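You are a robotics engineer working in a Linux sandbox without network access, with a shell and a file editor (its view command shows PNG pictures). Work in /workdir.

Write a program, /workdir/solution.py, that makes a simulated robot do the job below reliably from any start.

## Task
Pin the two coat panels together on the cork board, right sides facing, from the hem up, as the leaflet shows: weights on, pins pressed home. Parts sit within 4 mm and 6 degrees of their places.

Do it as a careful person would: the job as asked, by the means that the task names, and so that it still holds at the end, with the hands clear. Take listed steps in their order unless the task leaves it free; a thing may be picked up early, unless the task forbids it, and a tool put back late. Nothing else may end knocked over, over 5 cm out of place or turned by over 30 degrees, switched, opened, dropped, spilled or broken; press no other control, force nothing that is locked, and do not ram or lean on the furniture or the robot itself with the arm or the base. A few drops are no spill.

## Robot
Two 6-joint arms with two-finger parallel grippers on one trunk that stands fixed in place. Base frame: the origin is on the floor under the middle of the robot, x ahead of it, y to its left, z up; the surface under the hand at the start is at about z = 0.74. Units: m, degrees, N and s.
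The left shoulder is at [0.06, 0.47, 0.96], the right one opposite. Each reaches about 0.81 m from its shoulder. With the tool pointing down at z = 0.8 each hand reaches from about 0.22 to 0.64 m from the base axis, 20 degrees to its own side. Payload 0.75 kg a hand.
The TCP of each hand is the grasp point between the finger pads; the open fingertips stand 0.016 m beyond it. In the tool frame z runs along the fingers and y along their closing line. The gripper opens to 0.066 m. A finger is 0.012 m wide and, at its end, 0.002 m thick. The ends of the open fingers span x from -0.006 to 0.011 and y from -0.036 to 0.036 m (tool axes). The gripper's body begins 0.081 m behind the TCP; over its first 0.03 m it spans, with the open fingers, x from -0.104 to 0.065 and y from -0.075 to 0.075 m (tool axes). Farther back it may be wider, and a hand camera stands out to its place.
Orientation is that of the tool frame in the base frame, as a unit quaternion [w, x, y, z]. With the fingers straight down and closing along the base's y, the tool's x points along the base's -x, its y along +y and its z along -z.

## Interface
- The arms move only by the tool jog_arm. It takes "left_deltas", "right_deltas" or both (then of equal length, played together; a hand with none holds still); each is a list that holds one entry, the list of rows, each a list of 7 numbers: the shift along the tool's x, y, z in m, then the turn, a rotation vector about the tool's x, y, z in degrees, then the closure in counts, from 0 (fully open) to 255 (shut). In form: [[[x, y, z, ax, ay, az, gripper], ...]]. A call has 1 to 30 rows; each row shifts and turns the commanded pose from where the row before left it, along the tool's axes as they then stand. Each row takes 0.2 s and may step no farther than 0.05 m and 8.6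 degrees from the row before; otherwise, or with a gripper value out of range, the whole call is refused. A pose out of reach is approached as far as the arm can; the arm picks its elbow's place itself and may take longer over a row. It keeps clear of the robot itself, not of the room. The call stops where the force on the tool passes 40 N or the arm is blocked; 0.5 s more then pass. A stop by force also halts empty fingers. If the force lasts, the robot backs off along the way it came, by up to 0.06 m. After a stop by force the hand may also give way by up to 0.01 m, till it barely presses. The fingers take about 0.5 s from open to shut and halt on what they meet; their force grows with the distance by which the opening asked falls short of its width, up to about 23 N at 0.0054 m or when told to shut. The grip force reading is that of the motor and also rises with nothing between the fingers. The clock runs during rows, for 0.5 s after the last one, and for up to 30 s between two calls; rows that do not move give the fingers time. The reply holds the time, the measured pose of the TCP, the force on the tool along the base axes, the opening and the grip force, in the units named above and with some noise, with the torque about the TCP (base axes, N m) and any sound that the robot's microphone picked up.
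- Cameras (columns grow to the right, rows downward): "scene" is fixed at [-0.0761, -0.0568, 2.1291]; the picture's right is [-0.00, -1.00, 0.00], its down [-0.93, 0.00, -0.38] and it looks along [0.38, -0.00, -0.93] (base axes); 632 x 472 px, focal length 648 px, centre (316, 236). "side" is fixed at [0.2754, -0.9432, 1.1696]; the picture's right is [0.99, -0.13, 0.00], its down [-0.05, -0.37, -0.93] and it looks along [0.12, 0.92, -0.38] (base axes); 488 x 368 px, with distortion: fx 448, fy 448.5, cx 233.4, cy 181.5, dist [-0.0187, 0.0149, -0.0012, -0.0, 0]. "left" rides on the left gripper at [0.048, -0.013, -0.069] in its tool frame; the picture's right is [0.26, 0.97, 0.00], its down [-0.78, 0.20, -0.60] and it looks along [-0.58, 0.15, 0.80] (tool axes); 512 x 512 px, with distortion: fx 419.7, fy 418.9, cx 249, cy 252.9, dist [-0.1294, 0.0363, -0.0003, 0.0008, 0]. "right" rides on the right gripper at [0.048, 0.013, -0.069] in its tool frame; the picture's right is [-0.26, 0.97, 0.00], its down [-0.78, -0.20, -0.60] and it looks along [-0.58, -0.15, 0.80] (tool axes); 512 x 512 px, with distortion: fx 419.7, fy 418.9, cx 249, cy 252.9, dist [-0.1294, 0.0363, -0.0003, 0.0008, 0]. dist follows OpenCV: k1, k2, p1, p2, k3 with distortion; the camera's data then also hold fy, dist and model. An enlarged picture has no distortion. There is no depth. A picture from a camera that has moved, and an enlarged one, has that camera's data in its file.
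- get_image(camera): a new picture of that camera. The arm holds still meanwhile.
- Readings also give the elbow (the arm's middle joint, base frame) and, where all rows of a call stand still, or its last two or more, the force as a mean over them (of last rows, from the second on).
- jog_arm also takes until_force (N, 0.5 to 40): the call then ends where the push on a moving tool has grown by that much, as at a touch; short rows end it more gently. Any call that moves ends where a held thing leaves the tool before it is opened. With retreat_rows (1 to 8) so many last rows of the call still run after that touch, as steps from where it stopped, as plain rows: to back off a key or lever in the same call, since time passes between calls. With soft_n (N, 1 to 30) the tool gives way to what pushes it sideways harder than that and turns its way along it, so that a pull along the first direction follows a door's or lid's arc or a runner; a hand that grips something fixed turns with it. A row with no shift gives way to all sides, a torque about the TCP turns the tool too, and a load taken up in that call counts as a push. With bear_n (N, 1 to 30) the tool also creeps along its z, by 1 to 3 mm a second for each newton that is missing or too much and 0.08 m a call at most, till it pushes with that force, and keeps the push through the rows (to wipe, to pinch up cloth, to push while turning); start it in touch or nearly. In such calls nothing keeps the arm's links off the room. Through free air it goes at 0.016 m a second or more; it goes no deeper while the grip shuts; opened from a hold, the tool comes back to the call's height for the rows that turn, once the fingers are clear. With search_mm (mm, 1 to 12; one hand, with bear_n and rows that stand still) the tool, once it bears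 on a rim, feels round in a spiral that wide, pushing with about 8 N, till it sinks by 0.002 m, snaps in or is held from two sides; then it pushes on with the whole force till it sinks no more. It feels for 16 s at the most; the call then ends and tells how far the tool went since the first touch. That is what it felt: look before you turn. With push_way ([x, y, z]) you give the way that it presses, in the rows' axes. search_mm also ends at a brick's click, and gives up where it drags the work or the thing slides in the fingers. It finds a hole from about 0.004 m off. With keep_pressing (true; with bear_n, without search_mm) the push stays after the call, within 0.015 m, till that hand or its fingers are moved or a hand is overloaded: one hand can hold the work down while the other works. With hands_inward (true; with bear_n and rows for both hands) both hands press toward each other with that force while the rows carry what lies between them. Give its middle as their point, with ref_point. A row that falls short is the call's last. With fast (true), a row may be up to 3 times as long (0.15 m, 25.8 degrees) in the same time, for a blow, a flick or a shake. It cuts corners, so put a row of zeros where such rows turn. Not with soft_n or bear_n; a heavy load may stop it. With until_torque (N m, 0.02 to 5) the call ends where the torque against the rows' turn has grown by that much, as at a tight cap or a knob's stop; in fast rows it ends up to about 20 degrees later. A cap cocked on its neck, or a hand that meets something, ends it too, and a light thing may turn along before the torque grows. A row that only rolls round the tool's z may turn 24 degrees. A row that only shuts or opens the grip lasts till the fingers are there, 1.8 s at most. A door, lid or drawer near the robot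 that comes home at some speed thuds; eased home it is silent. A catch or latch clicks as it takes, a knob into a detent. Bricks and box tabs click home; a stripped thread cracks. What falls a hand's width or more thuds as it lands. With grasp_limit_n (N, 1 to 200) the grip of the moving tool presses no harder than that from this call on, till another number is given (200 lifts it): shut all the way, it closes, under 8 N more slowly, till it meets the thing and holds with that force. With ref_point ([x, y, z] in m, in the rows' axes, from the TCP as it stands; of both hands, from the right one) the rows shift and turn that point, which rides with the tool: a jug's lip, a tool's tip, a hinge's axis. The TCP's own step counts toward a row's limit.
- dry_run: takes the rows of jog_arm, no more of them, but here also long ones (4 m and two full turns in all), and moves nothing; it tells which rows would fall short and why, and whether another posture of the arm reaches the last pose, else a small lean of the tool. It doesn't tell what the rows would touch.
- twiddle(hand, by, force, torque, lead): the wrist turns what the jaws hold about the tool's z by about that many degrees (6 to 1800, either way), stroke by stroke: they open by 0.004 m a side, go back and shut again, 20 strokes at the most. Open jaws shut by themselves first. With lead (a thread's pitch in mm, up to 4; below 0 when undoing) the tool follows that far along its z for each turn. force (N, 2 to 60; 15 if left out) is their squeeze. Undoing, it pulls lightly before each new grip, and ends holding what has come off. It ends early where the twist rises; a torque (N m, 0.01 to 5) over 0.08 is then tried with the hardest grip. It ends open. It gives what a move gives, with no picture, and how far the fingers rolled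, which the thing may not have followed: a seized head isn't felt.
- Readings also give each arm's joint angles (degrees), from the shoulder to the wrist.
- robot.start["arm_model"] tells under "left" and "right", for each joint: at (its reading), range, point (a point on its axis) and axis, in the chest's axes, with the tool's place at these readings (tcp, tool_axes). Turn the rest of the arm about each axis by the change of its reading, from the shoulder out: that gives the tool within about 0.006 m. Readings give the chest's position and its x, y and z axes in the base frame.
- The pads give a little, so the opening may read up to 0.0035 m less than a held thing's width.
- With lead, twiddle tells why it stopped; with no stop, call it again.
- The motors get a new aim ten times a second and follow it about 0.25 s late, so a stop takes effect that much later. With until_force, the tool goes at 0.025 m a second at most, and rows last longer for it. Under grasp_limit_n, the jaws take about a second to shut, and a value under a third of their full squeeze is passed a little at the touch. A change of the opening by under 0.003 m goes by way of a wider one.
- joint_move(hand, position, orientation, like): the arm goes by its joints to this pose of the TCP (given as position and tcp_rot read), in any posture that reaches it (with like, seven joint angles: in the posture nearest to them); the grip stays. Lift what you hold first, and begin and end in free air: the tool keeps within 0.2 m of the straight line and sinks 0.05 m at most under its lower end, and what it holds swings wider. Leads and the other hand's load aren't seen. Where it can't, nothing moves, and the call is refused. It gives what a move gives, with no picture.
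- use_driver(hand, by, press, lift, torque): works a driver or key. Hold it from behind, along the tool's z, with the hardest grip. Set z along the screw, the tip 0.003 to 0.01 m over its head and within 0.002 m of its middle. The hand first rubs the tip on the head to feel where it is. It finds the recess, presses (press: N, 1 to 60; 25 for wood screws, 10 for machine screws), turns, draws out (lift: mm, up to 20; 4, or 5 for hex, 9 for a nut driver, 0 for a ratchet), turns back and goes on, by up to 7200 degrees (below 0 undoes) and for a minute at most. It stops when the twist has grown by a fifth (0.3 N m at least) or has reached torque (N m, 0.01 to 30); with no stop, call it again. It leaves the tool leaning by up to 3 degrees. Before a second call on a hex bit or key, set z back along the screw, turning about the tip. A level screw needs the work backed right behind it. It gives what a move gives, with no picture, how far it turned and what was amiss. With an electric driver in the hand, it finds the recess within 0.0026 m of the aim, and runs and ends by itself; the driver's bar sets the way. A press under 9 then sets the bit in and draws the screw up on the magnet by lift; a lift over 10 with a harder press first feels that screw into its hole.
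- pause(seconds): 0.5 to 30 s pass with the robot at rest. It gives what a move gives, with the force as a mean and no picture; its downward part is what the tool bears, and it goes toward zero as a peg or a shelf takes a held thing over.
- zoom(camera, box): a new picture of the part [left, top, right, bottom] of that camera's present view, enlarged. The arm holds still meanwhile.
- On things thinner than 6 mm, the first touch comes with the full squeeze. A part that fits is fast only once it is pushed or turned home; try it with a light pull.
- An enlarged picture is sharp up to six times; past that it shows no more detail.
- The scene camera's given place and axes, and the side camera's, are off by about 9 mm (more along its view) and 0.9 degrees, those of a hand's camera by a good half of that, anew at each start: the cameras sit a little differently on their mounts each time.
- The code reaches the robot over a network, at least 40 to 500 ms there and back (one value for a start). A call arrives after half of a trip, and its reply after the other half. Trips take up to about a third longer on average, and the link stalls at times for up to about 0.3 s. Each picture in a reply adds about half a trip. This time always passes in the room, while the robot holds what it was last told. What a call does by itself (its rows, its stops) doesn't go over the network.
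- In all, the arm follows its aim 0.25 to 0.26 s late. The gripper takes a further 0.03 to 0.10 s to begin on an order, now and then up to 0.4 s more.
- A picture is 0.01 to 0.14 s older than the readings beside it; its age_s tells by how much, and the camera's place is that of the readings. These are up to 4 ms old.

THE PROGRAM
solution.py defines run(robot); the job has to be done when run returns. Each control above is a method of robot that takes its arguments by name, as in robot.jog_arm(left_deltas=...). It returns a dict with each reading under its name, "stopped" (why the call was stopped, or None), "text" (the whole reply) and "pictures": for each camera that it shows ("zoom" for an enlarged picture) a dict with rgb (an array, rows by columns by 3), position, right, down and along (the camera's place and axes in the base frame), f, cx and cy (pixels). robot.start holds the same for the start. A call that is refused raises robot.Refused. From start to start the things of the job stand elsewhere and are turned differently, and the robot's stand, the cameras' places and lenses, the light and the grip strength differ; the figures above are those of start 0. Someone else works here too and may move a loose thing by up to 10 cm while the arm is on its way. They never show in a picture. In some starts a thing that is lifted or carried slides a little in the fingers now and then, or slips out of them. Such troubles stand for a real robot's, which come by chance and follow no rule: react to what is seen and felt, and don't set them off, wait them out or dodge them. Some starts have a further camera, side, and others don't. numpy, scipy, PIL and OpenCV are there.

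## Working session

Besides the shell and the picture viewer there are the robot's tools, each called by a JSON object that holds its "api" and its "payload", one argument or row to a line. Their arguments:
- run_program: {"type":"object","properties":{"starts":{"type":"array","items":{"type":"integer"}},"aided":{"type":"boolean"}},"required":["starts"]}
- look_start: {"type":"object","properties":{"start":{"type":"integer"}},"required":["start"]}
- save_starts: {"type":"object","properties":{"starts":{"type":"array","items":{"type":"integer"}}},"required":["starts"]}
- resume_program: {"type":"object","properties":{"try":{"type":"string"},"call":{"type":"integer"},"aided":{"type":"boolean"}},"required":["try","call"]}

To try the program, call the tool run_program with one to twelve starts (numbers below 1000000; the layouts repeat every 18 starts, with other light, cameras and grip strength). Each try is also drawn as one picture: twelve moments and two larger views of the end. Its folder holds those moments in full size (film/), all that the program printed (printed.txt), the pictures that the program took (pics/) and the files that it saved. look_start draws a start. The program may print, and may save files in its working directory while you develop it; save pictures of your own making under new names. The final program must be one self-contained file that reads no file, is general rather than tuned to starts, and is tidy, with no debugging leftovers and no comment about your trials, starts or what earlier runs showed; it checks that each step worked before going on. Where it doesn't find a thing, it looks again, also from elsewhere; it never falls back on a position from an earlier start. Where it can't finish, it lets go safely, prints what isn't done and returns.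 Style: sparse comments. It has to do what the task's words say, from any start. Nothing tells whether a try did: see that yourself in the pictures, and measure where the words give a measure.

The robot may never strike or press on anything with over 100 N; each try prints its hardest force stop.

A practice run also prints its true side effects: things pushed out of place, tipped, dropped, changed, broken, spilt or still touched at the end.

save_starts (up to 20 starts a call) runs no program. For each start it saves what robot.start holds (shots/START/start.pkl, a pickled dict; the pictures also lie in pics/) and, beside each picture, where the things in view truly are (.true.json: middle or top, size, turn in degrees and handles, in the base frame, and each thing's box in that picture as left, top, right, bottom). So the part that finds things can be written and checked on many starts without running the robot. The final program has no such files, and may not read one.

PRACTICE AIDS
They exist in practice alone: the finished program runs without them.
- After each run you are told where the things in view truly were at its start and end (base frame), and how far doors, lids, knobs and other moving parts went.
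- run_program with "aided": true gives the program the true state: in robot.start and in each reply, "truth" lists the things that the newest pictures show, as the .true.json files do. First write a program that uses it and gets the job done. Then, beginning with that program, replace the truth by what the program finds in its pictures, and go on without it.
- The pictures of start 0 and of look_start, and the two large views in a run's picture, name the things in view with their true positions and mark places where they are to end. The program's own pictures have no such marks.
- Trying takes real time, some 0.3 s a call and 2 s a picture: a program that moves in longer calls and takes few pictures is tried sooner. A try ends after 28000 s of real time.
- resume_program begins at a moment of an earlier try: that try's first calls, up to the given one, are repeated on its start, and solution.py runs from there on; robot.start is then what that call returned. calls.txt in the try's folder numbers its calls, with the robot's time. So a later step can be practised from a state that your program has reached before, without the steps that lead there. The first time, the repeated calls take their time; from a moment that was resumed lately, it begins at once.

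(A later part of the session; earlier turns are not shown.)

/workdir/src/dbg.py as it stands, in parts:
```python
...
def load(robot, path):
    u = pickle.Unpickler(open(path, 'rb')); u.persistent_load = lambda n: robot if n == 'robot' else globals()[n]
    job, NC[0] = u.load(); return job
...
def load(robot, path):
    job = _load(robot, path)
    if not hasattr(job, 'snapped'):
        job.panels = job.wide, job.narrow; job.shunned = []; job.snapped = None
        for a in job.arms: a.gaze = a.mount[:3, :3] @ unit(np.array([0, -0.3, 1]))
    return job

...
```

```bash
cd /workdir && cat src/h_things.py src/i_pins.py
```

```text
    def find_loose(self, views, area):
        room, points = self.room(), plane(*area, 0.001, 0.008)
        for kind in (Weight("brass"), Pin("red"), Pin("white")):
            taken = [apply(thing.pose, 0.7 * thing.surface) for thing in self.loose + self.placed]
            poses = kind.search(views, room, points, np.concatenate([apply(self.board, DOTS), *taken]))
            self.loose += [type(kind)(kind.colour, pose, views[0].pose[:3, 3]) for pose in poses]
        log('loose', *['%s%s%s' % (t.colour[0], (t.pose[:3, 3] * 1000).round().astype(int), '^' * int(abs(t.pose[2, 2]) > .5)) for t in self.loose])  # DBG

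    def further_looks(self):
        """Views with the areas that they show: wider from above, then with the hands' cameras."""
        self.only()
        yield self.overhead.look(plane(*WIDER_AREA, 0.005, 0), 4.0), WIDER_AREA
        for y, x in product((-0.33, -0.16, 0, -0.5, 0.16, 0.33), (-0.12, 0.1)):
            arm, target = self.arms[y <= 0], np.array([x, y, 0])
            for _, q in ranked((strain(q), q) for q in self.viewpoints(arm, [target]))[:1]:
                self.only(arm)
                arm.grip(FULL_OPENING)
                self.travel(arm, q)
                yield [arm.photo()], (target - 0.14, target + 0.14)

    def supply(self, kind):
        """The loose things of one kind, looked for anew if none is known."""
        looks = self.further_looks()
        while not (things := [thing for thing in self.loose if thing.name == kind.name]):
            look = next(looks, None)
            if look is None:
                raise Failure(f"no {kind.name} is in sight")
            self.find_loose(*look)
        return things

    def roll(self, arm, room, pose, width, hold, rise=None, extra=lambda tool: 0):
        """(cost, pose) of the best way round to grip or leave a round thing that has a pose."""
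        options = []
        turns = np.arange(0, 360, 15)
        if abs(pose[2, 2]) > 0.98:
            turns = heading(pose[:2, :2].T @ (pose - arm.stand)[:2, 3]) + np.r_[-24:25:4, 30:331:15]
        for turn in turns:
            turned = pose @ frame(rotation=rot(Z, turn))
            tool = turned @ hold
            if tool[2, 2] < -0.45:
                way = lead_in(tool) if rise is None else rise
                failed = sum(3 + 4 * (norm(twist_between(tool, other)[3:]) < 0.25)
                             for other in self.shunned if norm(apply(tool, TIP) - apply(other, TIP)) < 0.012)
                options.append((arm.access(tool, way)[0] + (tool[2, 1] / 0.3) ** 2 + failed + extra(tool), turned, way))
        best = np.inf, pose
        for cost, turned, way in ranked(options):
            if cost < best[0]:
                cost += crowding(room, turned @ hold, width, way)
                best = (cost, turned) if cost < best[0] else best
        return best

    def close_up(self, arm, thing, margin=0.01):
        reach = norm(thing.profile).max() + margin
        return arm.photo(thing.pose[:3, 3] + reach * np.r_[np.eye(3), -np.eye(3)] @ arm.pose[:3, :3].T)

    def inspect(self, arm, thing):
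        """Corrects the pose of a round thing at rest with a hand's camera."""
        view, room, spot = self.close_up(arm, thing), self.room(thing), thing.pose[:3, 3]
        case('inspect', [view], room, thing)  # DBG
        _, pose = max((thing.settle(view, room, spot, spot - thing.seen_from, widths)
                       for widths in (ROUGH, SHARP)), key=lambda found: found[0])
        log('inspect', thing.name, spot * 1000, 'now', (pose - thing.pose)[:3, 3] * 1000, angle(thing.pose[:3, 2], pose[:3, 2]))  # DBG
        drawn(view, thing, pose, 'take')  # DBG
        if not thing.shown(view, room, pose, 0.38, 0.15):
            self.shunned.append(shifted(arm.pose, -lead_in(arm.pose)))
            raise Failure(f"the {thing.name} is not where it was")
        thing.pose, thing.seen_from = pose, view.pose[:3, 3]

    def held(self, arm, thing, hold):
        """Checks how a round thing sits in the hand."""
        thing.pose = arm.pose @ inv(hold)
        view, room = self.close_up(arm, thing, 0.003), self.room(thing)
        if arm.opening < 0.015:
            view.hidden = []
        thing.pose = arm.pose @ inv(hold)
        case('held', [view], room, thing)  # DBG
        pose = thing.refine([view], room, thing.pose, IN_HAND, (0, -14, 14))
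        seen, ray = thing.shown(view, room, pose), unit((pose - view.pose)[:3, 3])
        pose = shifted(pose, ray * (ray @ (thing.pose - pose)[:3, 3]))
        log('held', show(inv(thing.pose) @ pose), arm.opening)  # DBG
        drawn(view, thing, pose, 'held')  # DBG
        if not arm.gripping:
            raise Failure(f"the {thing.name} slipped")
        if seen:
            thing.pose = pose
        return inv(thing.pose) @ arm.pose

    def seize(self, arm, thing, width, hold):
        self.only(arm)
        room = self.room(thing)
        pose, = cheapest([self.roll(arm, room, thing.pose, width + SLACK, hold)], f"grip the {thing.name}")
        arm.grip(width + SLACK)
        self.approach(arm, pose @ hold, rise=lead_in(pose @ hold))
        self.inspect(arm, thing)
        pose, = cheapest([self.roll(arm, room, thing.pose, width + SLACK, hold,
                                    extra=lambda tool: (norm(twist_between(arm.pose, tool)[3:]) / 0.2) ** 2)],
                         f"grip the {thing.name}")
        tool = pose @ hold
        if norm(twist_between(arm.pose, tool)[3:]) > 0.15:
            self.approach(arm, tool, rise=lead_in(tool))
        thing.pose = pose
        return self.close_on(arm, thing, width, tool)

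    def close_on(self, arm, thing, width, tool):
        """Closes a hand on a round thing; returns how it is held."""
        arm.glide(shifted(tool, 0.35 * lead_in(tool)), step=0.008)
        armstate(arm, shifted(tool, 0.35 * lead_in(tool)))  # DBG
        for _ in range(2):
            arm.glide(tool, step=0.004)
            armstate(arm, tool)  # DBG
            if (miss := norm(apply(arm.pose, TIP) - apply(tool, TIP))) < 0.0012:
                break
        if miss > 0.004 or abs(arm.grip(width - 0.008, 4) - width) > 0.004:
            self.shunned.append(tool)
            raise Failure(f"the {arm.name} hand missed the {thing.name}")
        armstate(arm, tool)  # DBG
        slip = (apply(inv(tool) @ arm.pose, TIP) - TIP) * (1, 0, 1)
        hold, arm.berth = inv(thing.pose) @ tool @ frame(slip), arm.pose
        arm.load = apply(inv(hold), np.r_[thing.surface, [thing.profile[0, 1] * Z]])
        return hold

    def tug(self, arm, tool, heights, seconds=0):
        """Pulls a pin lightly upward from a pose; tells whether it came along."""
        for height in heights:
            goal = shifted(tool, height * Z)
            arm.glide(goal, step=0.003, free=False)
            if seconds:
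                self.rig.call("pause", seconds=seconds)
            log('   tug', height * 1000, (apply(arm.pose, TIP) - apply(tool, TIP)) * 1000, angle(arm.pose[:3, 2], -Z), arm.read('force'), arm.opening * 1000)  # DBG
            if not arm.gripping:
                raise Failure("the pin slipped")
            if norm(apply(arm.pose, TIP) - apply(goal, TIP)) > 0.004:
                return False
        return True

    def stand_up(self, arm, pin):
        """Swings a pin that hangs in the side of the block round its needle, till it stands in the top."""
        def tool():
            return reaching(apply(pin.pose, 0.001 * Z), lean(heading(-pin.pose[:3, 2]), 15), min(0.006, pin.pose[2, 3] - 0.003))

        sighting = pin.seen_from, pin.pose[:3, 3]
        arm.grip(pin.width + SLACK)
        self.approach(arm, tool(), rise=lead_in(tool()))
        self.inspect(arm, pin)
        pin.pose = frame(crossing(pin.seen_from, pin.pose[:3, 3], *sighting), pin.pose[:3, :3])
        log('   crossing', show(pin.pose), pin.hangs())  # DBG
        if not pin.hangs():
            raise Failure(f"the {pin.name} does not hang in the block")
        head = inv(self.close_on(arm, pin, pin.width, tool()))[:3, 3]
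        arm.berth, spoke = None, 0.0125 * pin.pose[:3, 2]
        pivot, axis = pin.pose[:3, 3] - spoke, unit(np.cross(spoke, Z))
        arm.glide(*(placing(head, pivot + rot(axis, turn) @ spoke, rot(axis, turn / 2) @ tool()[:3, :3])
                    for turn in range(10, 91, 10)), step=0.002, free=False)
        if not arm.gripping:
            raise Failure(f"the {pin.name} slipped")
        pin.pose = frame(apply(arm.pose, head))
        log('   stood', (pin.pose[:3, 3] - pivot) * 1000, arm.read('force'), arm.opening * 1000)  # DBG
        arm.rest()
        self.let_go(arm, 2 * SLACK)
        truth(self, True)  # DBG

    def levers(self, arm, pin):
        """Ways to lever a stuck pin out over the rim of its foot: (cost, arc of tool poses)."""
        room, foot = self.room(pin), apply(pin.pose, pin.foot)
        for side, tilt in product((-1, 1), (0, 10, 20, 30)):
            pivot = lift(foot, BLOCK_TOP) + (0.007 - 0.6 * (foot[2] - BLOCK_TOP)) * side * Y
            arc = [placing(pivot, pivot, rot(X, -side * turn)) @ reaching(foot, lean(0, tilt), 0) for turn in LEVER]
            gap = room.gap(apply(arc[-3], hand_points(pin.width)[1]))
            cost = side * (foot[1] - BLOCK[:, 1].mean()) / 0.015 + (tilt / 25) ** 2 + (max(0.003 - gap, 0) / 0.005) ** 2
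            yield cost + max(arm.access(pose, 0.01 * Z)[0] for pose in arc), arc

    def pry(self, arm, pin):
        """Grips a stuck pin deeply, rolls the hand slowly over till it comes out, and lays it aside."""
        if hung := pin.pose[2, 2] < 0.5:
            self.stand_up(arm, pin)
        arc, = cheapest(self.levers(arm, pin), f"free the {pin.name}")
        self.approach(arm, arc[0], rise=lead_in(arc[0]))
        if not hung:
            self.inspect(arm, pin)
            arc, = cheapest(self.levers(arm, pin), f"free the {pin.name}")
        hold = self.close_on(arm, pin, pin.width, arc[0])
        arm.berth = None
        for pose in arc[1:3]:
            self.tug(arm, pose, mm(6), 4)
        if not any(self.tug(arm, pose, mm(8, 16), 6) for pose in arc[3:] + arc[-1:]):
            self.let_go(arm, 0.012)
            raise Failure(f"the {pin.name} does not come out of the block")
        room = self.room(pin)
        places = [(k - tilt / 20, frame(lift(spot, height), rot(Z, arm.bearing(lift(spot))) @ rot(Y, -tilt)))
                  for k, spot in enumerate(self.free_spots()) for tilt, height in Pin.slants]
        arm.berth = cheapest([self.roll(arm, room, place, pin.width + SLACK, hold, RISE, lambda _: cost)
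                              for cost, place in places], f"put the {pin.name} down")[0] @ hold
        self.put_back(arm)

    def free_pins(self):
        """Draws out any pin that hangs in the side of the block, before it sinks deeper."""
        for _ in range(4):
            for pin in [thing for thing in self.loose if isinstance(thing, Pin) and thing.hangs()][:1]:
                with suppress(Failure):
                    self.pry(self.right, pin)
                self.recover()

    def free_spots(self):
        room = self.room()
        return [spot for spot in STAGES
                if room.floor(np.concatenate([circle(spot, radius) for radius in mm(6, 13, 20)])).max() < 0.001]

    def take(self, arm, thing, width, hold):
        hold = self.seize(arm, thing, width, hold)
        in_block = isinstance(thing, Pin) and outside(BLOCK, apply(thing.pose, thing.point))[0] < 0.007
        if in_block and not any(self.tug(arm, arm.berth, mm(5.5, 12)) for _ in range(2)):
            self.shunned.append(arm.berth)
            self.let_go(arm)
            self.pry(arm, thing)
            raise Failure(f"the {thing.name} was stuck in the block")
        arm.glide(shifted(arm.berth, RISE), step=0.008)
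        return self.held(arm, thing, hold)

    def put_back(self, arm):
        self.approach(arm, arm.berth)
        arm.glide(shifted(arm.berth, 0.001 * Z), step=0.005, free=False)
        self.let_go(arm)

    def let_go(self, arm, slack=SLACK):
        arm.release(slack)
        arm.glide(shifted(arm.pose, lead_in(arm.pose)), step=0.006)

    def put(self, arm, thing, width, hold, place):
        room = self.room(thing)
        place, = cheapest([self.roll(arm, room, place, width + SLACK, hold, RISE)], f"put the {thing.name} down")
        self.approach(arm, place @ hold, thing)
        arm.glide(shifted(place @ hold, 0.012 * Z))
        hold = self.held(arm, thing, hold)
        arm.glide(shifted(place @ hold, 0.003 * Z), step=0.004)
        armstate(arm, place @ hold)  # DBG
        arm.glide(place @ hold, step=0.002, free=False)
        armstate(arm, place @ hold)  # DBG
        thing.pose = place
        self.let_go(arm)

    def seating(self, arm, room, seat, width, hold):
        """(cost, pose) of the best way round to bring a held thing to its seat, or else nearly there."""
        for short in mm(0, 3):
            cost, pose = self.roll(arm, room, shifted(seat, short * Z), width + 0.002, hold, 0.025 * Z,
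                                   lambda tool: (heading(tool[:3, 2] + 0.01 * X) / 80) ** 6)
            if np.isfinite(cost):
                break
        return cost + short / 0.001, shifted(pose, -short * Z)

    def pickups(self, things, holds, count):
        """The best ways to get one of the things into one of the holds: (cost, arm, thing, width, hold)."""
        options, rooms = [], [self.room(thing) for thing in things]
        for (cost, arm, width, hold), (thing, room) in product(ranked(holds), zip(things, rooms)):
            if len(options) < count or cost < options[-1][0]:
                cost += self.roll(arm, room, thing.pose, width + SLACK, hold)[0]
                options = ranked(options + [(cost, arm, thing, width, hold)])[:count]
        return options

    def restage(self, things, holds):
        """Moves one of the things to a free place, where it can be taken in one of the holds."""
        firsts = self.pickups(things, [(cost, arm, width, hold) for arm in self.arms
                                       for cost, width, hold in things[0].grasps(False)], 5)
        holds = ranked({hold[1]: hold for hold in holds[::-1]}.values())
        room, options = self.room(), []
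        for spot in self.free_spots():
            poses = [frame(lift(spot, height), turn) for turn, height, _ in things[0].stances() if abs(turn[2, 2]) < 0.5]
            seconds = self.pickups([type(things[0])("", pose) for pose in poses], holds, 8)
            options += [(cost + then + self.roll(arm, room, staged.pose, width + SLACK, hold, RISE)[0],
                         arm, thing, width, hold, staged.pose)
                        for cost, arm, thing, width, hold in firsts for then, _, staged, _, _ in seconds]
            if any(option[0] < firsts[0][0] + holds[0][0] + 4 for option in options):
                break
        arm, thing, width, hold, place = cheapest(options, f"get hold of a {things[0].name}")
        log('restage', arm.name, thing.name, show(thing.pose), 'to', show(place), 'hold', show(hold))  # DBG
        self.put(arm, thing, width, self.take(arm, thing, width, hold), place)

    def fetch(self, kind, seat):
        """Takes a loose thing in a hold that suits its seat: (arm, thing, hold)."""
        things = self.supply(kind)
        things = self.on_board(things) or things
        room = self.room(*things)
        holds = ranked((cost + self.seating(arm, room, seat, width, hold)[0], arm, width, hold)
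                       for arm in self.arms for cost, width, hold in kind.grasps(True))
        direct = self.pickups(things, holds, 1)
        if holds and (not direct or direct[0][0] > holds[0][0] + 7):
            self.restage(things, holds)
            direct = self.pickups(things, holds, 1)
        arm, thing, width, hold = cheapest(direct, f"set a {kind.name}")
        log('fetch', arm.name, thing.name, direct[0][0], 'tilt', angle(hold[:3, 2], -Z), 'h', apply(hold, TIP)[2] * 1000)  # DBG
        return arm, thing, self.take(arm, thing, width, hold)

    def standing(self, kind, seat, within):
        """A loose thing of this kind that stands upright at a seat, if there is one."""
        return next((thing for thing in self.loose if thing.name == kind.name and abs(thing.pose[2, 2]) > 0.98
                     and norm((thing.pose - seat)[:2, 3]) < within), None)

    def set_weight(self, ring, tolerance):
        kind, seat = Weight("brass"), self.board @ frame(ring + THICK * Z - Weight.foot)
        if not self.standing(kind, seat, tolerance):
            arm, weight, hold = self.fetch(kind, seat)
            self.put(arm, weight, weight.width, hold, seat)
            self.inspect(arm, weight)
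        if not (weight := self.standing(kind, seat, tolerance)):
            raise Failure("the weight is not on its ring")
        log('WEIGHT', (weight.pose - seat)[:3, 3] * 1000, angle(weight.pose[:3, 2], Z))  # DBG
        self.loose.remove(weight)
        self.placed.append(weight)
    def lookout(self, arm, tool, point):
        """(cost, posture) of the best place for the other hand's camera to look across one hand's work."""
        other, room, options = self.arms[arm is self.left], self.room(*self.loose), [(np.inf, None)]
        busy, hand = apply(tool, np.concatenate(hand_points(0.02))[::2]), np.concatenate(hand_points(FULL_OPENING))[::2]
        for across, tilt, distance in product(range(40, 141, 10), range(12, 61, 8), mm(190, 220, 250, 290, 340)):
            turn = lean(heading(tool[:3, 2]) + across * arm.side, tilt)
            pose = placing(other.mount[:3, 3], point - distance * turn @ other.gaze, turn)
            q = other.solve(pose)
            if q is not None and norm(apply(pose, hand)[:, None, :2] - busy[:, :2]).min() > 0.025:
                hidden = room.cast(lift(circle(point, 0.004), point[2] + 0.001), -turn @ other.gaze) < distance
                options.append((strain(q) + ((across - 90) / 30) ** 2 + ((tilt - 30) / 15) ** 2 + distance / 0.1
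                                + 5 * hidden.mean(), q))
        return min(options, key=lambda option: option[0])

    def two_views(self, arm, mouth):
        """Pictures of a hole from both hands, set against its rim; the working hand's comes last."""
        other = self.arms[arm is self.left]
        other.grip(FULL_OPENING)
        self.travel(other, *cheapest([self.lookout(arm, arm.pose, mouth)], "watch the pin"))
        other.rest()
        around = np.concatenate([lift(circle(mouth, 0.011), mouth[2] + z) for z in (-0.002, 0.042)])
        views = other.photo(around), arm.photo(around)
        views[0].hidden, views[1].hidden = views[0].hidden + views[1].hidden, []
        for view in views:
            off = find_hole(view, mouth)
            self.unsure |= off is None or norm(off) > 0.0009
            view.pose = shifted(view.pose, 0 if off is None else -off)
        return views

    def sight(self, arm, pin, hold, mouth):
        """How a pin is held and how far the hand is off, seen from two sides against the hole."""
        views, room = self.two_views(arm, mouth), self.room(pin)
        error = (views[1].pose - arm.camera_at(arm.q))[:3, 3]
        hand = shifted(arm.pose, error)
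        guess = pin.pose = hand @ inv(hold); case('sight', views, room, pin)  # DBG
        pin.pose = pin.refine(views, room, hand @ inv(hold), IN_HAND, (0, -8, 8))
        log('sight', show(inv(guess) @ pin.pose), 'point', (apply(pin.pose, pin.point) - mouth) * 1000, 'axis', np.degrees(pin.pose[:2, 2]))  # DBG
        for v, n in zip(views, 'ab'): drawn(v, pin, pin.pose, n, lift(circle(mouth, HOLE_RADIUS), mouth[2]))  # DBG
        if not (arm.gripping and any(pin.shown(view, room, pin.pose) for view in views)):
            raise Failure(f"the {pin.name} slipped")
        return inv(pin.pose) @ hand, error

    def press(self, arm, tool, point):
        """Leads a point of the tool straight down to its place in a pose and presses, till a pin snaps home."""
        snaps = self.rig.snaps

        def miss():
            return apply(arm.pose, point) - apply(tool, point)

        def stroke(way, bias):
            for start, end in zip(STROKE, STROKE[1:]):
                heights, forces, limits = np.linspace(start, end, 5)[1:].T
                going = arm.sink([shifted(tool, bias + z * Z) for z in heights], forces, way)
                log('   press', forces[-1], miss() * 1000, arm.read('force'))  # DBG
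                if not going or self.rig.snaps > snaps or not -0.0025 < miss()[2] < limits[-1]:
                    break
                bias = bias - 0.4 * lift(miss())
            return self.rig.snaps > snaps or miss()[2] < STROKE[-1, 2]

        for attempt in range(14):
            hover = (STROKE[0, 0] + 0.003 * (attempt == 0)) * Z
            way = arm.poise(shifted(tool, arm.bias + hover))
            off = miss() - hover
            log('   poise', off * 1000)  # DBG
            if attempt and norm(off[:2]) < 0.00065 + 0.00005 * attempt:
                if stroke(way, arm.bias - off * Z):
                    return arm.rest()
                break
            arm.bias = np.clip(arm.bias - max(0.7 / (1 + attempt / 2), 0.4) * off, -0.005, 0.005)
        arm.glide(shifted(arm.pose, 0.008 * Z), shifted(tool, HOVER), step=0.004, free=False)
        raise Miss("the pin does not go into its hole")

    def insert(self, arm, pin, seat, hold, mouth):
        for tries_left in (3, 2, 1, 0):
            hold, error = self.sight(arm, pin, hold, mouth)
            self.only(arm)
            try:
                return self.press(arm, shifted(seat @ hold, -error), apply(inv(hold), pin.point))
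            except Miss:
                self.unsure = True
                if not tries_left:
                    raise

    def thumb(self, pin, seat):
        """Presses a pin that stands in its hole home with the shut fingertips."""
        room, top, options = self.room(pin), apply(seat, -pin.foot), []
        for arm, tilt, turn in product(self.arms, (15, 30, 42, 52), (-20, 0, 20)):
            tool = placing(TIP_CORNERS[1], top, lean(arm.bearing(top) + turn, tilt))
            options.append((arm.access(tool, lead_in(tool))[0] + crowding(room, tool, 0) + (tilt / 50) ** 2, arm, tool))
        arm, tool = cheapest(options, "press the pin home")
        self.only(arm)
        arm.grip(0.03)
        self.approach(arm, tool, rise=lead_in(tool))
        self.check_pin(arm, pin, seat)
        arm.grip(0)
        self.press(arm, tool, TIP_CORNERS[1])
        arm.glide(shifted(arm.pose, lead_in(tool)))
        arm.grip(0.03)
        if self.check_pin(arm, pin, seat) > 0.002:
            raise Failure(f"the {pin.name} does not go home")

    def check_pin(self, arm, pin, seat):
        """Looks at a pin in its hole; returns how far it stands above its seat."""
        pin.pose, pin.creases = seat, (4, 5, 8)
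        view, room = self.close_up(arm, pin, 0.003), self.room(pin)
        case('check', [view], room, pin)  # DBG
        pin.pose = pin.refine([view], room, seat, IN_HOLE)
        drawn(view, pin, pin.pose, 'end')  # DBG
        log('PIN', len(self.placed) - 1, (pin.pose - seat)[:3, 3] * 1000, np.degrees(pin.pose[:2, 2]))  # DBG
        if not pin.shown(view, room, pin.pose):
            raise Failure(f"the {pin.name} does not stand in its hole")
        return (pin.pose - seat)[2, 3]

    def bring_pin(self, index, seat):
        if self.unsure or index < 3:
            self.check_panels(self.panels)
            self.arrange(self.panels, mm(1.4, 1.6), index)
        self.unsure = False
        mouth = apply(self.narrow.pose, HOLES[index] + THICK / 2 * Z)
        arm, pin, hold = self.fetch(Pin(PIN_COLOURS[index]), seat)
        # The needle has to find both the panels' holes and the one in the cork.
        aim = shifted(seat, 0.4 * lift(mouth - seat[:3, 3]))
        aim, = cheapest([self.seating(arm, self.room(pin), aim, pin.width, hold)], f"set the {pin.name}")
        self.approach(arm, aim @ hold, pin, rise=0.03 * Z)
        arm.glide(shifted(aim @ hold, HOVER))
        snaps = self.rig.snaps
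        self.insert(arm, pin, aim, hold, mouth)
        self.let_go(arm, 0.005)
        self.snapped = index if self.rig.snaps > snaps else None
        self.check_pin(arm, pin, seat)
        return pin

    def set_pin(self, index):
        seat = self.board @ frame(HOLES[index] + 2 * THICK * Z - Pin.foot)
        pin = self.standing(Pin(PIN_COLOURS[index]), seat, 0.005) or self.bring_pin(index, seat)
        if self.snapped != index:
            self.thumb(pin, seat)
        pin.pose = seat
        self.loose.remove(pin)
        self.placed.append(pin)

    def clear(self):
        """Puts back what the hands hold and takes them out of the way."""
        for arm in sorted(self.arms, key=lambda arm: arm.berth is not None):
            if arm.berth is None:
                arm.release(SLACK * bool(arm.closure < 255))
            if arm.pose[2, 3] < 0.06:
                arm.glide(shifted(arm.pose, 0.03 * Z))
            elif arm.pose[2, 2] > -0.45:
                arm.glide(shifted(arm.pose, 0.06 * arm.side * Y))
            if arm.berth is not None and arm.gripping:
                self.shunned.append(arm.berth)
                self.put_back(arm)
            arm.release(0)
            self.park(arm)

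    def review(self):
        """Finds the weights afresh."""
        self.placed = [thing for thing in self.placed if isinstance(thing, Pin)]
        self.recover()

    def recover(self):
        self.clear()
        self.look_round(self.overhead.look(plane(*WORK_AREA, 0.005, 0), 4.0))

    def attempt(self, step):
        """Does a step, looking round afresh after each failure; tells whether it was done."""
        for failures in range(7):
            try:
                if failures and self.board is not None:
                    self.recover()
                step()
                return True
            except (Failure, self.rig.robot.Refused, ValueError, cv2.error) as failure:
                print(f"Setback: {failure}.")
                log('FAILURE', failure, '' if isinstance(failure, Failure) else traceback.format_exc()); truth(self, True)  # DBG
        return False

    def steps(self):
        yield "find the kit", self.survey
        for arm in self.arms:
            yield f"calibrate the {arm.name} arm", partial(self.calibrate, arm)
        yield "free the pins", self.free_pins
        for index, panel in enumerate(self.panels):
            yield f"lay the {panel.name}", partial(self.lay_panel, index)
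        for index, ring in enumerate(RINGS):
            yield f"set weight {index + 1}", partial(self.set_weight, ring, 0.0025)
        for index in range(len(HOLES)):
            yield f"set pin {index + 1}", partial(self.set_pin, index)
        yield "look the work over", self.review
        for index, ring in enumerate(RINGS):
            yield f"check weight {index + 1}", partial(self.set_weight, ring, 0.0033)


def run(robot):
    job = Job(robot)
    steps = list(job.steps())
    while steps and job.attempt(steps[0][1]):
        steps.pop(0)
    job.attempt(job.clear)
    print("Not done: " + ", ".join(name for name, _ in steps) + "." if steps else "The panels are pinned together.")
```

```bash
cd /workdir && cat src/g_panels.py src/dbg.py exp/full.py; cat S; cat R; cat build.sh
```

```text
    def misplacement(self, panel):
        """How far the panel's holes have to move."""
        return apply(self.board @ panel.seat, HOLES) - apply(panel.pose, HOLES)

    def locate_panel(self, views, panel):
        room, best = self.room(panel, self.narrow, *self.placed, *self.loose), (None, 0.45)
        enough = 0.75 - 0.02 * len(self.placed)
        for guesses in ([panel.pose] * (panel.pose is not None), None):
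            for pose in find_panel(views, panel) if guesses is None else guesses:
                for _ in range(2):
                    pose, share = retrace(views, panel.outline, room.resting(panel, pose), ON_TABLE, enough)
                log(panel.name, share, show(inv(self.board @ panel.seat) @ pose))  # DBG
                best = max(best, (pose, share), key=lambda found: found[1])
                if share > enough:
                    panel.pose = pose
                    return
        panel.pose = best[0]
        if panel.pose is None:
            raise Failure(f"the {panel.name} is not in sight")

    def check_panels(self, panels):
        """Looks at the board and at panels from above."""
        self.only()
        views = self.overhead.look(np.concatenate([apply(self.board, DOTS), *(p.corners(0.01) for p in panels)]))
        self.locate_board(views)
        for panel in panels[::-1]:
            self.locate_panel(views, panel)

    def glance(self, view, panel, sigma):
        """Corrects a panel's pose with a picture from a hand."""
        case('glance', [view], self.room(), panel, sigma)  # DBG
        pose, share = retrace([view], panel.outline, panel.pose, sigma)
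        log('glance', share, show(inv(panel.pose) @ pose))  # DBG
        overlay(view, apply(pose, np.r_[walk(panel.polygon, .005)[0], HOLES]), 'glance')  # DBG
        if share < 0.4:
            raise Failure(f"the {panel.name} is not where it was")
        panel.pose = pose

    def picks(self, arm, panel, depths):
        """Ways to pick a panel up, best first: (cost, place, width, tool pose on it)."""
        room, options = self.room(panel), []
        for depth in depths:
            for cost, x, width, hold in panel.grasps(np.sign(panel.pose[2, 2]), depth):
                cost += arm.access(panel.pose @ hold, RISE)[0] + (depths[0] - depth) / 0.003
                if np.isfinite(cost):
                    cost += crowding(room, panel.pose @ hold, min(width + 0.01, FULL_OPENING))
                    options.append((cost, x, width, hold))
        return ranked(options)

    def laying(self, arm, panel, hold):
        """(cost, pose) of the place nearest to its seat where a held panel can be laid down."""
        places = [(y, self.board @ shifted(panel.seat, y * Y)) for y in mm(0, 8, 16, 24, 32, 42)]
        return min(((y / 0.01 + arm.access(place @ hold, RISE)[0], place) for y, place in places),
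                   key=lambda option: option[0])

    def clasp(self, arm, panel, width, hold):
        """Closes a hand on a panel's edges."""
        arm.glide(panel.pose @ hold, step=0.004)
        armstate(arm, panel.pose @ hold)  # DBG
        if abs(arm.grip(width - 0.008, 4) - width) > 0.004:
            raise Failure(f"the {arm.name} hand missed the {panel.name}")
        hold = inv(panel.pose) @ arm.pose
        arm.load = apply(inv(hold), walk(panel.polygon, 0.02)[0])
        return hold

    def in_hand(self, arm, panel, hold):
        """Checks how a panel sits in the hand."""
        view = arm.photo()
        panel.pose = arm.pose @ inv(hold)
        self.glance(view, panel, (0.003, 0.002, 0.002, 0.03, 0.05, 0.03))
        return inv(panel.pose) @ arm.pose

    def grip_panel(self, arm, panel, width, hold):
        self.only(arm)
        arm.grip(min(width + 0.01, FULL_OPENING))
        self.approach(arm, panel.pose @ hold)
        arm.glide(shifted(panel.pose @ hold, 0.014 * Z))
        self.glance(arm.photo(), panel, (0.002, 0.002, 0.0005, 0.005, 0.005, 0.02))
        hold = self.clasp(arm, panel, width, hold)
        arm.berth = arm.pose
        return hold

    def take_panel(self, arm, panel, width, hold):
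        hold = self.grip_panel(arm, panel, width, hold)
        arm.glide(shifted(arm.pose, RISE), step=0.008)
        return self.in_hand(arm, panel, hold)

    def leave_panel(self, arm, panel, hold, place):
        """Slides a held panel to a place, till its hem meets the rail, and lets go."""
        goal = aim = place @ shifted(hold, OVERRUN)
        for _ in range(3):
            arm.glide(aim, step=0.002, free=False)
            armstate(arm, goal)  # DBG
            panel.pose = arm.pose @ inv(hold)
            if (apply(inv(place) @ panel.pose, HOLES) - HOLES < OVERRUN / 2 + mm(0.3, 1, 9)).all():
                break
            aim = twisted(aim, 0.5 * twist_between(arm.pose, goal) * (1, 1, 0, 0, 0, 1))
        log('   let go at', show(inv(place) @ panel.pose))  # DBG
        arm.rest()
        self.let_go(arm, 0.012)

    def put_panel(self, arm, panel, hold):
        place, = cheapest([self.laying(arm, panel, hold)], f"lay the {panel.name} down")
        beside = place @ frame(mm(3.5, 3.5, 0))
        self.approach(arm, beside @ hold, panel)
        arm.glide(shifted(beside @ hold, 0.02 * Z))
        hold = self.in_hand(arm, panel, hold)
        tips = apply(place @ hold, hand_points(arm.opening)[0])
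        up = Z * max(place[2, 3] - THICK / 2 - tips[:, 2].min(), 0)
        arm.glide(shifted(beside @ hold, up), step=0.004, free=False)
        armstate(arm, shifted(beside @ hold, up))  # DBG
        self.leave_panel(arm, panel, hold, shifted(place, up))

    def carry_panel(self, panel):
        options = [(cost + self.laying(arm, panel, hold)[0], arm, width, hold)
                   for arm in self.arms for cost, _, width, hold in self.picks(arm, panel, mm(5, 1.3))]
        arm, width, hold = cheapest(options, f"carry the {panel.name}")
        log('carry', arm.name, width, show(hold))  # DBG
        self.put_panel(arm, panel, self.take_panel(arm, panel, width, hold))

    def shift_panel(self, panel):
        """Slides a panel to its seat by its edges, if a hand can get hold of them."""
        seat = self.board @ panel.seat
        for _, arm, width, hold in ranked((cost + arm.access(seat @ hold, RISE)[0], arm, width, hold) for arm in self.arms
                                          for cost, _, width, hold in self.picks(arm, panel, mm(1))):
            log('shift', arm.name, width, show(hold))  # DBG
            self.leave_panel(arm, panel, self.grip_panel(arm, panel, width, hold), seat)
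            return True
        return False

    def meeting(self, giver, taker, held, wanted):
        """(cost, pose) of the best place in the air to pass a panel from hand to hand."""
        middle = (giver.stand[:3, 3] + taker.stand[:3, 3]) / 2
        poses = [frame(middle + (ahead, 0, 0), rot(Z, yaw) @ rot(X, 90 * giver.side))
                 for ahead in (0.32, 0.37, 0.42) for yaw in (-15, 0, 15)]
        return min(((giver.access(pose @ held, -0.03 * pose[:3, 2])[0] + taker.access(pose @ wanted, 0.03 * pose[:3, 2])[0],
                     pose) for pose in poses), key=lambda option: option[0])

    def turn_panel(self, panel):
        """Turns a panel over by passing it from hand to hand, and lays it down."""
        options = []
        for giver, taker in (self.arms, self.arms[::-1]):
            first = self.picks(giver, panel, mm(8, 1.3))[:20]
            second = ranked((cost + self.laying(taker, panel, hold)[0], x, width, hold)
                            for cost, x, width, hold in panel.grasps(1, 0.0045) if first)
            pairs = ranked((a[0] + b[0], a[2:], b[2:]) for a in first for b in second if abs(a[1] - b[1]) > 0.035)
            for cost, a, b in pairs[:20]:
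                effort, pose = self.meeting(giver, taker, a[1], b[1])
                options.append((cost + effort, giver, taker, a, b, pose))
        giver, taker, first, (width, hold), pose = cheapest(options, f"turn the {panel.name} over")
        log('turn', giver.name, show(first[1]), show(hold), show(pose))  # DBG
        held, across = self.take_panel(giver, panel, *first), pose[:3, 2]
        taker.grip(min(width + 0.016, FULL_OPENING))
        self.approach(giver, pose @ held, panel, rise=-0.01 * across)
        giver.glide(pose @ held)
        self.approach(taker, pose @ hold, panel, rise=0.09 * across)
        held = self.in_hand(giver, panel, held)
        taker.glide(panel.pose @ shifted(hold, 0.014 * Z))
        self.glance(taker.photo(), panel, (0.002, 0.002, 0.002, 0.02, 0.02, 0.02))
        hold = self.clasp(taker, panel, width, hold)
        taker.berth = self.laying(taker, panel, hold)[1] @ shifted(hold, mm(4, 4, 2))
        giver.release(FULL_OPENING)
        giver.glide(shifted(giver.pose, -0.08 * across))
        self.park(giver)
        self.put_panel(taker, panel, self.in_hand(taker, panel, hold))

    def pushes(self, panel):
        """Pushes on the panel's edge, best first: (error left, point, direction, distance)."""
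        holes, middle = apply(panel.pose, HOLES), apply(panel.pose, panel.centre)
        wanted, options = lift(self.misplacement(panel) + self.board[:3, :3] @ OVERRUN / 3).ravel(), []
        points, normals = walk(panel.polygon, 0.006)
        straight = (np.roll(normals, 1, 0) * np.roll(normals, -1, 0)).sum(1) > 0.9
        for point, normal in zip(apply(panel.pose, points[straight]), normals[straight] @ panel.pose[:3, :3].T):
            for slant in (-20, -10, 0, 10, 20):
                way = rot(Z, slant) @ unit(lift(-normal))
                turning = np.cross(point - middle, way)[2] / GYRATION ** 2 * Z
                effect = (way + np.cross(turning, holes - middle)).ravel()
                amount = min(effect @ wanted / (effect @ effect), 0.045, 0.15 / max(norm(turning), 1e-6))
                if amount > 0:
                    stroke = amount * (way + np.cross(turning, point - middle))
                    options.append((norm(wanted - amount * effect) / norm(wanted), point, unit(stroke), norm(stroke), normal))
        return ranked(options)

    def push_panel(self, panel):
        """Nudges a panel toward its seat with the shut fingertips, if there is a push that helps."""
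        room, options = self.room(panel), []
        for left, point, way, distance, normal in self.pushes(panel)[:80]:
            if left > 0.7 or options and 10 * left + 0.5 > options[0][0]:
                break
            for arm, tilt, turn in product(self.arms, (0, 25, 40, 50), (-30, 0, 30)):
                pose = reaching(point, lean(arm.bearing(point) + turn, tilt), THICK / 2)
                toe = apply(pose, FINGER_END) - point
                low, high = (min(toe[toe[:, 2] < height], key=normal.dot) for height in (0, THICK / 2))
                pose = shifted(pose, -lift(low + high) / 2)
                start, end = shifted(pose, -0.005 * way), shifted(pose, distance * way)
                cost = 10 * left + ((low - high) @ normal / 0.001) ** 2 + max(arm.access(p, RISE)[0] for p in (start, end))
                if np.isfinite(cost):
                    cost += max(crowding(room, p, 0) for p in (start, end))
                    options = ranked(options + [(cost, arm, start, end, way)])
        if not options:
            return False
        _, arm, start, end, way = options[0]
        log('push', arm.name, apply(start, TIP) * 1000, apply(end, TIP) * 1000, angle(end[:3, 2], -Z))  # DBG
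        self.only(arm)
        arm.grip(0)
        self.approach(arm, start)
        arm.glide(shifted(start, -0.003 * Z), step=0.008, free=False)
        armstate(arm, start)  # DBG
        aim = shifted(end, -0.003 * Z)
        for _ in range(4):
            arm.glide(aim, step=0.003, free=False)
            armstate(arm, end)  # DBG
            short = (apply(end, TIP) - apply(arm.pose, TIP)) @ way
            if short < 0.0003:
                break
            aim = shifted(aim, min(short, 0.001) * way)
        arm.glide(shifted(end, 0.006 * Z - 0.004 * way), shifted(end, RISE - 0.004 * way))
        panel.pose = shifted(panel.pose, (end - start)[:3, 3] - 0.005 * way)
        return True

    def arrange(self, panels, tolerances, first_hole=0):
        """Brings panels to their seats, looking after each move; returns how far off their holes remain."""
        def error(panel):
            return norm(self.misplacement(panel)[first_hole:]).max()

        for tolerance in tolerances:
            for _, panel in ranked((-error(panel), panel) for panel in panels if error(panel) > tolerance):
                astray = error(panel) > 0.055 or abs(self.misplacement(panel)[:, 2]).max() > 0.0025
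                if panel.pose[2, 2] < 0 and not self.placed:
                    self.turn_panel(panel)
                elif astray and not self.placed:
                    self.carry_panel(panel)
                elif not (self.push_panel(panel) or self.shift_panel(panel)):
                    continue
                self.check_panels(panels)
                break
        return max(map(error, panels))

    def lay_panel(self, index):
        if self.arrange(self.panels[:index + 1], mm(3, 0.9, 0.9, 1, 1.1, 1.2, 1.4, 1.6, 1.8)) > 0.0025:
            raise Failure(f"the {self.panels[index].name} does not come to its place")
import time, pickle, traceback
np.set_printoptions(precision=2, suppress=True, linewidth=220)
LOG = open('log.txt', 'w'); T0 = time.time(); NC = [0]
def log(*a): print('[%d %.0f/%.0f]' % (NC[0], time.time() - T0, time.process_time()), *[round(float(v), 3) if isinstance(v, (float, np.floating)) else v for v in a], file=LOG, flush=True)
def show(T): return '%s %s' % ((T[:3, 3] * 1000).round(1), np.degrees(turn_of(T)).round(1))
_call = Rig.call
def call(self, control, **k):
    NC[0] += 1
    try: r = _call(self, control, **k)
    except Exception as e:
        NC[0] -= 1; log('REFUSED', control, e); raise
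    if r.get('stopped'): log('STOPPED', control, r['stopped'][:75])
    extra = [l for l in r['text'].split('\n') if 'clock' in r and not l.startswith(('clock', 'left_', 'right_', 'chest', 'left joints', 'right joints', 'stops so far'))]
    if extra and not r.get('stopped'): log('NOTE', control, extra)
    if r.get('truth'): self.truth = r['truth']
    return r
Rig.call = call
def side(job, P, k=6):
    if 'side' not in job.rig.robot.start['pictures']: return
    v = View(job.rig.robot.start['pictures']['side']); v.pose = job.right.stand @ inv(job.right.shoulder) @ v.given
    job.rig.picture('side', zoom_box(v, v.project(np.array([P])), v.size[0] / k))
def armstate(a, goal=None):
    log('  ', a.name[0], *(('miss', ((apply(a.pose, TIP) - apply(goal, TIP)) * 1000).round(1), round(float(np.degrees(norm(twist_between(goal, a.pose)[3:]))), 1)) if goal is not None else (a.q.round(),)), 'F', np.round(a.read('force')).astype(int), 'o', round(a.opening * 1000, 1))
VERBOSE = False
def overlay(view, pts, name, k=1):
    img = cv2.resize(view.rgb, None, fx=k, fy=k, interpolation=cv2.INTER_CUBIC)
    for p in view.project(pts): cv2.circle(img, tuple(np.round((p + .5) * k - .5).astype(int).tolist()), 1, (0, 255, 255), -1)
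    cv2.imwrite('k%03d_%s.png' % (NC[0], name), np.clip(img[..., ::-1], 0, 255).astype(np.uint8))
def keep(job, arm, panel, name):
    pts = np.r_[panel.corners(), apply(panel.pose, HOLES)]
    overlay(arm.photo(), pts, name)
def drawn(view, thing, pose, name, more=np.zeros((0, 3))):
    overlay(view, np.r_[apply(pose, thing.contour(apply(inv(pose), view.pose[:3, 3]))[0]), more], name)
class _P(pickle.Pickler):
    def persistent_id(s, o):
        if o is s.robot: return 'robot'
        if isinstance(o, type) and globals().get(o.__name__) is o and o.__module__ == Rig.__module__: return o.__name__
def dump(job, name, what=None):
    with open(name + '.pkl', 'wb') as f:
        p = _P(f); p.robot = job.rig.robot; p.dump((job if what is None else what, NC[0]))
    log('dump', name)
def load(robot, path):
    u = pickle.Unpickler(open(path, 'rb')); u.persistent_load = lambda n: robot if n == 'robot' else globals()[n]
    job, NC[0] = u.load(); return job
def truth(job, everything=False):
    """true places relative to the nominal board, in mm"""
    T = job.rig.call('get_image', camera='scene').get('truth')
    if not T: return
    T = T if isinstance(T, list) else T.get('things', T)
    mat = lift(np.round(((job.right.shoulder @ inv(job.right.stand))[:3, 3] - (.44, .01, 0)) / .05) * .05 + (.44, .01, 0), .752); out = []
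    for t in T:
        c = np.array(t['centre']) - mat; n = t['name']
        if 'pinning' in n: out.append('board %s %.0f' % (c[:2] * 1000, t['yaw'] + 90))
        elif 'panel' in n: out.append('%s %s %.0f/%d' % (n.split()[1], (c * 1000).round().astype(int), t['yaw'] + 90, t['tilt']))
        elif 'tilt' in t and 'kit' not in n and (everything or abs(c[1]) < .1):
            d = min((c - h for h in (RINGS if 'weight' in n else HOLES)), key=norm) if abs(c[1]) < .1 else c
            out.append('%s%s/%d' % (n[0], (d * 1000).round().astype(int), t['tilt']))
    log('TRUTH', ' '.join(out))
_load = load
def load(robot, path):
    job = _load(robot, path)
    if not hasattr(job, 'snapped'):
        job.panels = job.wide, job.narrow; job.shunned = []; job.snapped = None
        for a in job.arms: a.gaze = a.mount[:3, :3] @ unit(np.array([0, -0.3, 1]))
    return job

def case(name, views, room, thing, more=None):
    packed = [dict(rgb=v.rgb.astype(np.uint8), f=v.f, c=v.c, dist=v.dist, pose=v.pose, hidden=v.hidden) for v in views]
    pickle.dump((packed, room.__dict__, type(thing).__name__, getattr(thing, "colour", (thing.name, more)), thing.pose), open('c%03d_%s.pkl' % (NC[0], name), 'wb'))
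_init = Failure.__init__
def init(self, *a): log('RAISED', *a); _init(self, *a)
Failure.__init__ = init
FROM, UNTIL = None, 99
def run(robot):
    job, first = (load(robot, '/workdir/runs/%s/step%d.pkl' % FROM), FROM[1] + 1) if FROM else (Job(robot), 0)
    go(job, first)
def go(job, first):
    for k, (name, step) in list(enumerate(job.steps()))[first:UNTIL + 1]:
        ok = job.attempt(step); log('STEP', k, name, ok, 'clock', job.rig.reading['clock'])
        if not ok: break
        pass
        dump(job, 'step%d' % k)
    job.attempt(job.clear); truth(job, True); log('END', ok, 'snaps', job.rig.snaps)
#!/bin/bash
# S runprefix : short summary of each try
for d in /workdir/runs/$1*; do echo "== $(basename $d)"; grep -A12 Traceback $d/printed.txt | tail -6
grep -E "${2:-FAILURE|STOPPED|END}" $d/log.txt | tr -s ' ' | sed -E 's/\[ /[/g; s/ \]/]/g' | cut -c1-170
grep STEP $d/log.txt | sed -E 's/^\[([0-9]+) ([0-9]+)\/[0-9]+\] STEP ([0-9]+).*/\3:\1@\2/' | xargs
grep TRUTH $d/log.txt | tail -1 | tr -s ' ' | sed -E 's/\[ /[/g; s/ \]/]/g'; done
#!/bin/bash
# R run from to [exclude regex]
awk -F'[][ ]' -v a=$2 -v b=$3 '$2>=a && $2<=b' /workdir/runs/$1/log.txt | grep -vE "\] +(${4:-fix|cheapest|seen|board|dump})" | tr -s ' ' | sed -E 's/^\[([0-9]+) [0-9\/]+\]/\1/; s/\[ /[/g; s/ \]/]/g' | cut -c1-${W:-170}
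#!/bin/bash
# usage: build.sh [experiment.py]  -> debug build with the experiment's run() last
cd /workdir; cat src/[a-z]_*.py src/dbg.py $1 > solution.py; python3 -m py_compile solution.py
```

```bash
cd /workdir && ./S 050_start63; ./S 050_start56; ./S 050_start70
```

```text
== 050_start63
[156 587/61] STOPPED joint_move stopped (left hand): the force on the tool passed its limit at 40 N (the re
[177 666/68] STOPPED jog_arm stopped in row 9 (left hand): the held thing left the tool; the commanded p
[178 669/69] FAILURE the brass weight slipped 
[436 1868/196] FAILURE there is no way to grip the white pin 
[454 1943/232] FAILURE there is no way to grip the white pin 
[471 2022/271] FAILURE there is no way to grip the white pin 
[489 2105/303] FAILURE there is no way to grip the white pin 
[506 2176/335] FAILURE there is no way to grip the white pin 
[523 2256/368] FAILURE there is no way to grip the white pin 
[540 2342/400] FAILURE there is no way to grip the white pin 
[546 2351/400] END False snaps 6
0:13@147 1:33@205 2:53@255 3:53@255 4:74@287 5:170@637 6:207@786 7:224@834 8:260@1048 9:293@1167 10:325@1308 11:355@1465 12:401@1645 13:432@1850 14:541@2345
[546 2351/400] TRUTH side [2 1 14] 0/0 front [2 -27 16] 0/0 b[1 0 31]/0 b[0 1 31]/0 p[0 1 20]/0 p[-186 -350 -7]/90 p[0 1 20]/0 p[-38 -280 3]/90 p[-1 1 20]/0 p[-1 0 21]/0 p[46 -388 3]/90 p[-1 1 21]/1
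== 050_start56
[251 820/186] FAILURE the brass weight is not where it was 
[511 2077/316] FAILURE there is no way to grip the white pin 
[532 2138/343] FAILURE there is no way to grip the white pin 
[553 2199/370] FAILURE there is no way to grip the white pin 
[575 2287/406] FAILURE there is no way to grip the white pin 
[597 2370/436] FAILURE there is no way to grip the white pin 
[619 2448/475] FAILURE there is no way to grip the white pin 
[640 2518/511] FAILURE there is no way to grip the white pin 
[645 2525/511] END False snaps 5
0:17@173 1:38@240 2:59@284 3:139@546 4:161@586 5:230@754 6:247@797 7:287@940 8:348@1201 9:396@1469 10:426@1593 11:456@1782 12:505@2052 13:641@2521
[645 2525/511] TRUTH side [3 51 14] 0/0 front [4 22 16] 0/0 b[1 49 31]/0 b[1 49 31]/0 p[0 50 20]/0 p[-163 -356 2]/90 p[0 50 20]/0 p[1 50 20]/1 p[0 50 20]/0 p[0 50 21]/0 p[41 -212 2]/90 p[77 -341 2]/90 p[124 -272 2]/90
== 050_start70
[189 644/69] FAILURE the weight is not on its ring 
[317 1237/132] FAILURE the white pin was stuck in the block 
[694 3543/270] FAILURE there is no way to get there with the right hand 
[718 3597/298] FAILURE there is no way to set a red pin 
[734 3657/331] FAILURE there is no way to set a red pin 
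[751 3730/363] FAILURE there is no way to set a red pin 
[768 3804/396] FAILURE there is no way to set a red pin 
[784 3873/429] FAILURE there is no way to set a red pin 
[800 3953/465] FAILURE there is no way to set a red pin 
[805 3977/465] END False snaps 8
0:15@151 1:36@217 2:57@259 3:57@259 4:86@316 5:172@578 6:224@773 7:242@821 8:274@926 9:402@1843 10:464@2194 11:491@2314 12:521@2513 13:555@2755 14:612@3076 15:665@3457 16:801@3972
[805 3977/465] TRUTH side [5 1 14] 0/0 front [5 -29 16] 0/0 b[2 0 31]/0 b[3 0 31]/0 p[2 -1 20]/0 p[2 0 20]/0 p[2 -1 21]/0 p[2 0 20]/0 p[2 -1 20]/0 p[2 -1 20]/1 p[2 0 21]/0 p[2 0 20]/0 p[12 -200 2]/90
```

```bash
cd /workdir && W=150 ./R 050_start70 665 720 "fix|seen|board|dump|shown|starts" | head -60; grep -n "range" -A3 start0/*.json | head -5; python3 - <<'E'
import pickle
s=pickle.load(open('/workdir/shots/3/start.pkl','rb'))
print(s['arm_model']['right'])
E
```

```text
665 PIN 8 [-0.01 -0.4 -1.18] [-0.7 -0.24]
665 STEP 15 set pin 8 True clock 1398.7
665 cheapest get hold of a red pin 67.075
665 restage right red pin [125.4 -337.4 5.5] [7.7 -123.6 -123.6] to [0. -200. 5.5] [64.3 -76.6 -76.6] hold [-7.5 17.8 -0.] [90. 0. 0.]
665 cheapest grip the red pin 0.137
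666 cheapest get there with the right hand 0.137
669 inspect red pin [125.38 -337.36 5.5] now [-2.38 -0.47 0.] 0.551
669 cheapest grip the red pin 0.129
670 r miss [0.5 0.4 1.5] 0.3 F [-5 -1 -1] o 24.1
671 r miss [0.3 0.5 3.1] 0.1 F [-10 -2 0] o 24.1
672 r miss [-0.3 -0.2 0.5] 0.1 F [-3 -1 0] o 24.1
673 r miss [0.3 0.2 1.] 0.2 F [6 2 0] o 16.0
675 held [0.3 -0.3 0.9] [1.5 -0.7 0.] 0.016
675 cheapest put the red pin down 0.119
675 cheapest get there with the right hand 0.114
679 held [0.4 -0.2 0.1] [0.7 -0.5 0.] 0.016
680 r miss [1.3 2. 3.5] 0.3 F [6 3 -2] o 16.0
681 r miss [0.8 0.4 0.2] 0.3 F [-4 -2 2] o 16.0
683 cheapest set a red pin 64.328
683 fetch right red pin 64.328 tilt 49.0 h 2.527
683 cheapest grip the red pin 0.443
684 cheapest get there with the right hand 0.443
688 inspect red pin [0. -200. 5.5] now [2.16 -0.41 -0.] 2.038
688 cheapest grip the red pin 0.504
689 r miss [-0. -0.6 -1.1] 0.2 F [-1 -2 -1] o 17.6
690 r miss [1.4 0.5 0.7] 0.2 F [0 1 -1] o 17.6
691 r miss [0.8 0.4 0.] 0.4 F [-1 1 0] o 17.6
692 r miss [1.6 0.2 0.9] 0.4 F [0 0 0] o 10.1
694 held [-0. 1. -0.7] [1.5 3.4 -0.] 0.01
694 cheapest set the red pin 11.032
694 RAISED there is no way to get there with the right hand
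694 FAILURE there is no way to get there with the right hand 
695 TRUTH side [5 1 14] 0/0 front [5 -29 16] 0/0 b[2 0 31]/0 b[3 0 31]/0 p[2 -1 20]/0 p[2 0 20]/0 p[2 -1 21]/0 p[2 0 20]/0 p[2 -1 20]/0 p[2 -1 20]/1 p
697 cheapest get there with the right hand 0.496
718 narrow panel 0.68 [-0.3 -0.1 -0.] [-0. 0. -0.]
718 wide panel 1.0 [0.6 0.7 -0.] [-0. 0. 0.1]
718 loose r[4 -199 6]
718 RAISED there is no way to set a red pin
718 FAILURE there is no way to set a red pin 
719 TRUTH side [5 1 14] 0/0 front [5 -29 16] 0/0 b[2 0 31]/0 b[3 0 31]/0 p[2 -1 20]/0 p[2 0 20]/0 p[2 -1 21]/0 p[2 0 20]/0 p[2 -1 20]/0 p[2 -1 20]/1 p
{'at': [34.01, 16.38, 0.0, 82.26, -0.05, 82.13, 33.9], 'range': [[-175.0, 175.0], [-104.0, 70.0], [0.0, 0.0], [2.0, 178.0], [-175.0, 175.0], [-105.0, 126.0], [-175.0, 175.0]], 'point': [[0.06, -0.47, -0.0481], [0.06, -0.47, 0.0], [0.06, -0.47, 0.0], [0.1775, -0.3907, 0.271], [0.3414, -0.2801, 0.241], [0.4234, -0.2248, 0.2259], [0.4222, -0.2257, 0.1212]], 'axis': [[0.0, 0.0, 1.0], [-0.5593, 0.8289, 0.0], [0.0, 0.0, 0.0], [-0.5593, 0.8289, 0.0], [0.8195, 0.553, -0.1503], [-0.5595, 0.8289, -0.0008], [-0.0107, -0.0082, -0.9999]], 'slides': [False, False, False, False, False, False, False], 'tcp': [0.4213, -0.2264, 0.0262], 'tool_axes': [[-1.0, -0.0013, 0.0099], [-0.0013, 1.0, -0.0082], [-0.0099, -0.0082, -0.9999]]}grep: start0/*.json: No such file or directory
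```

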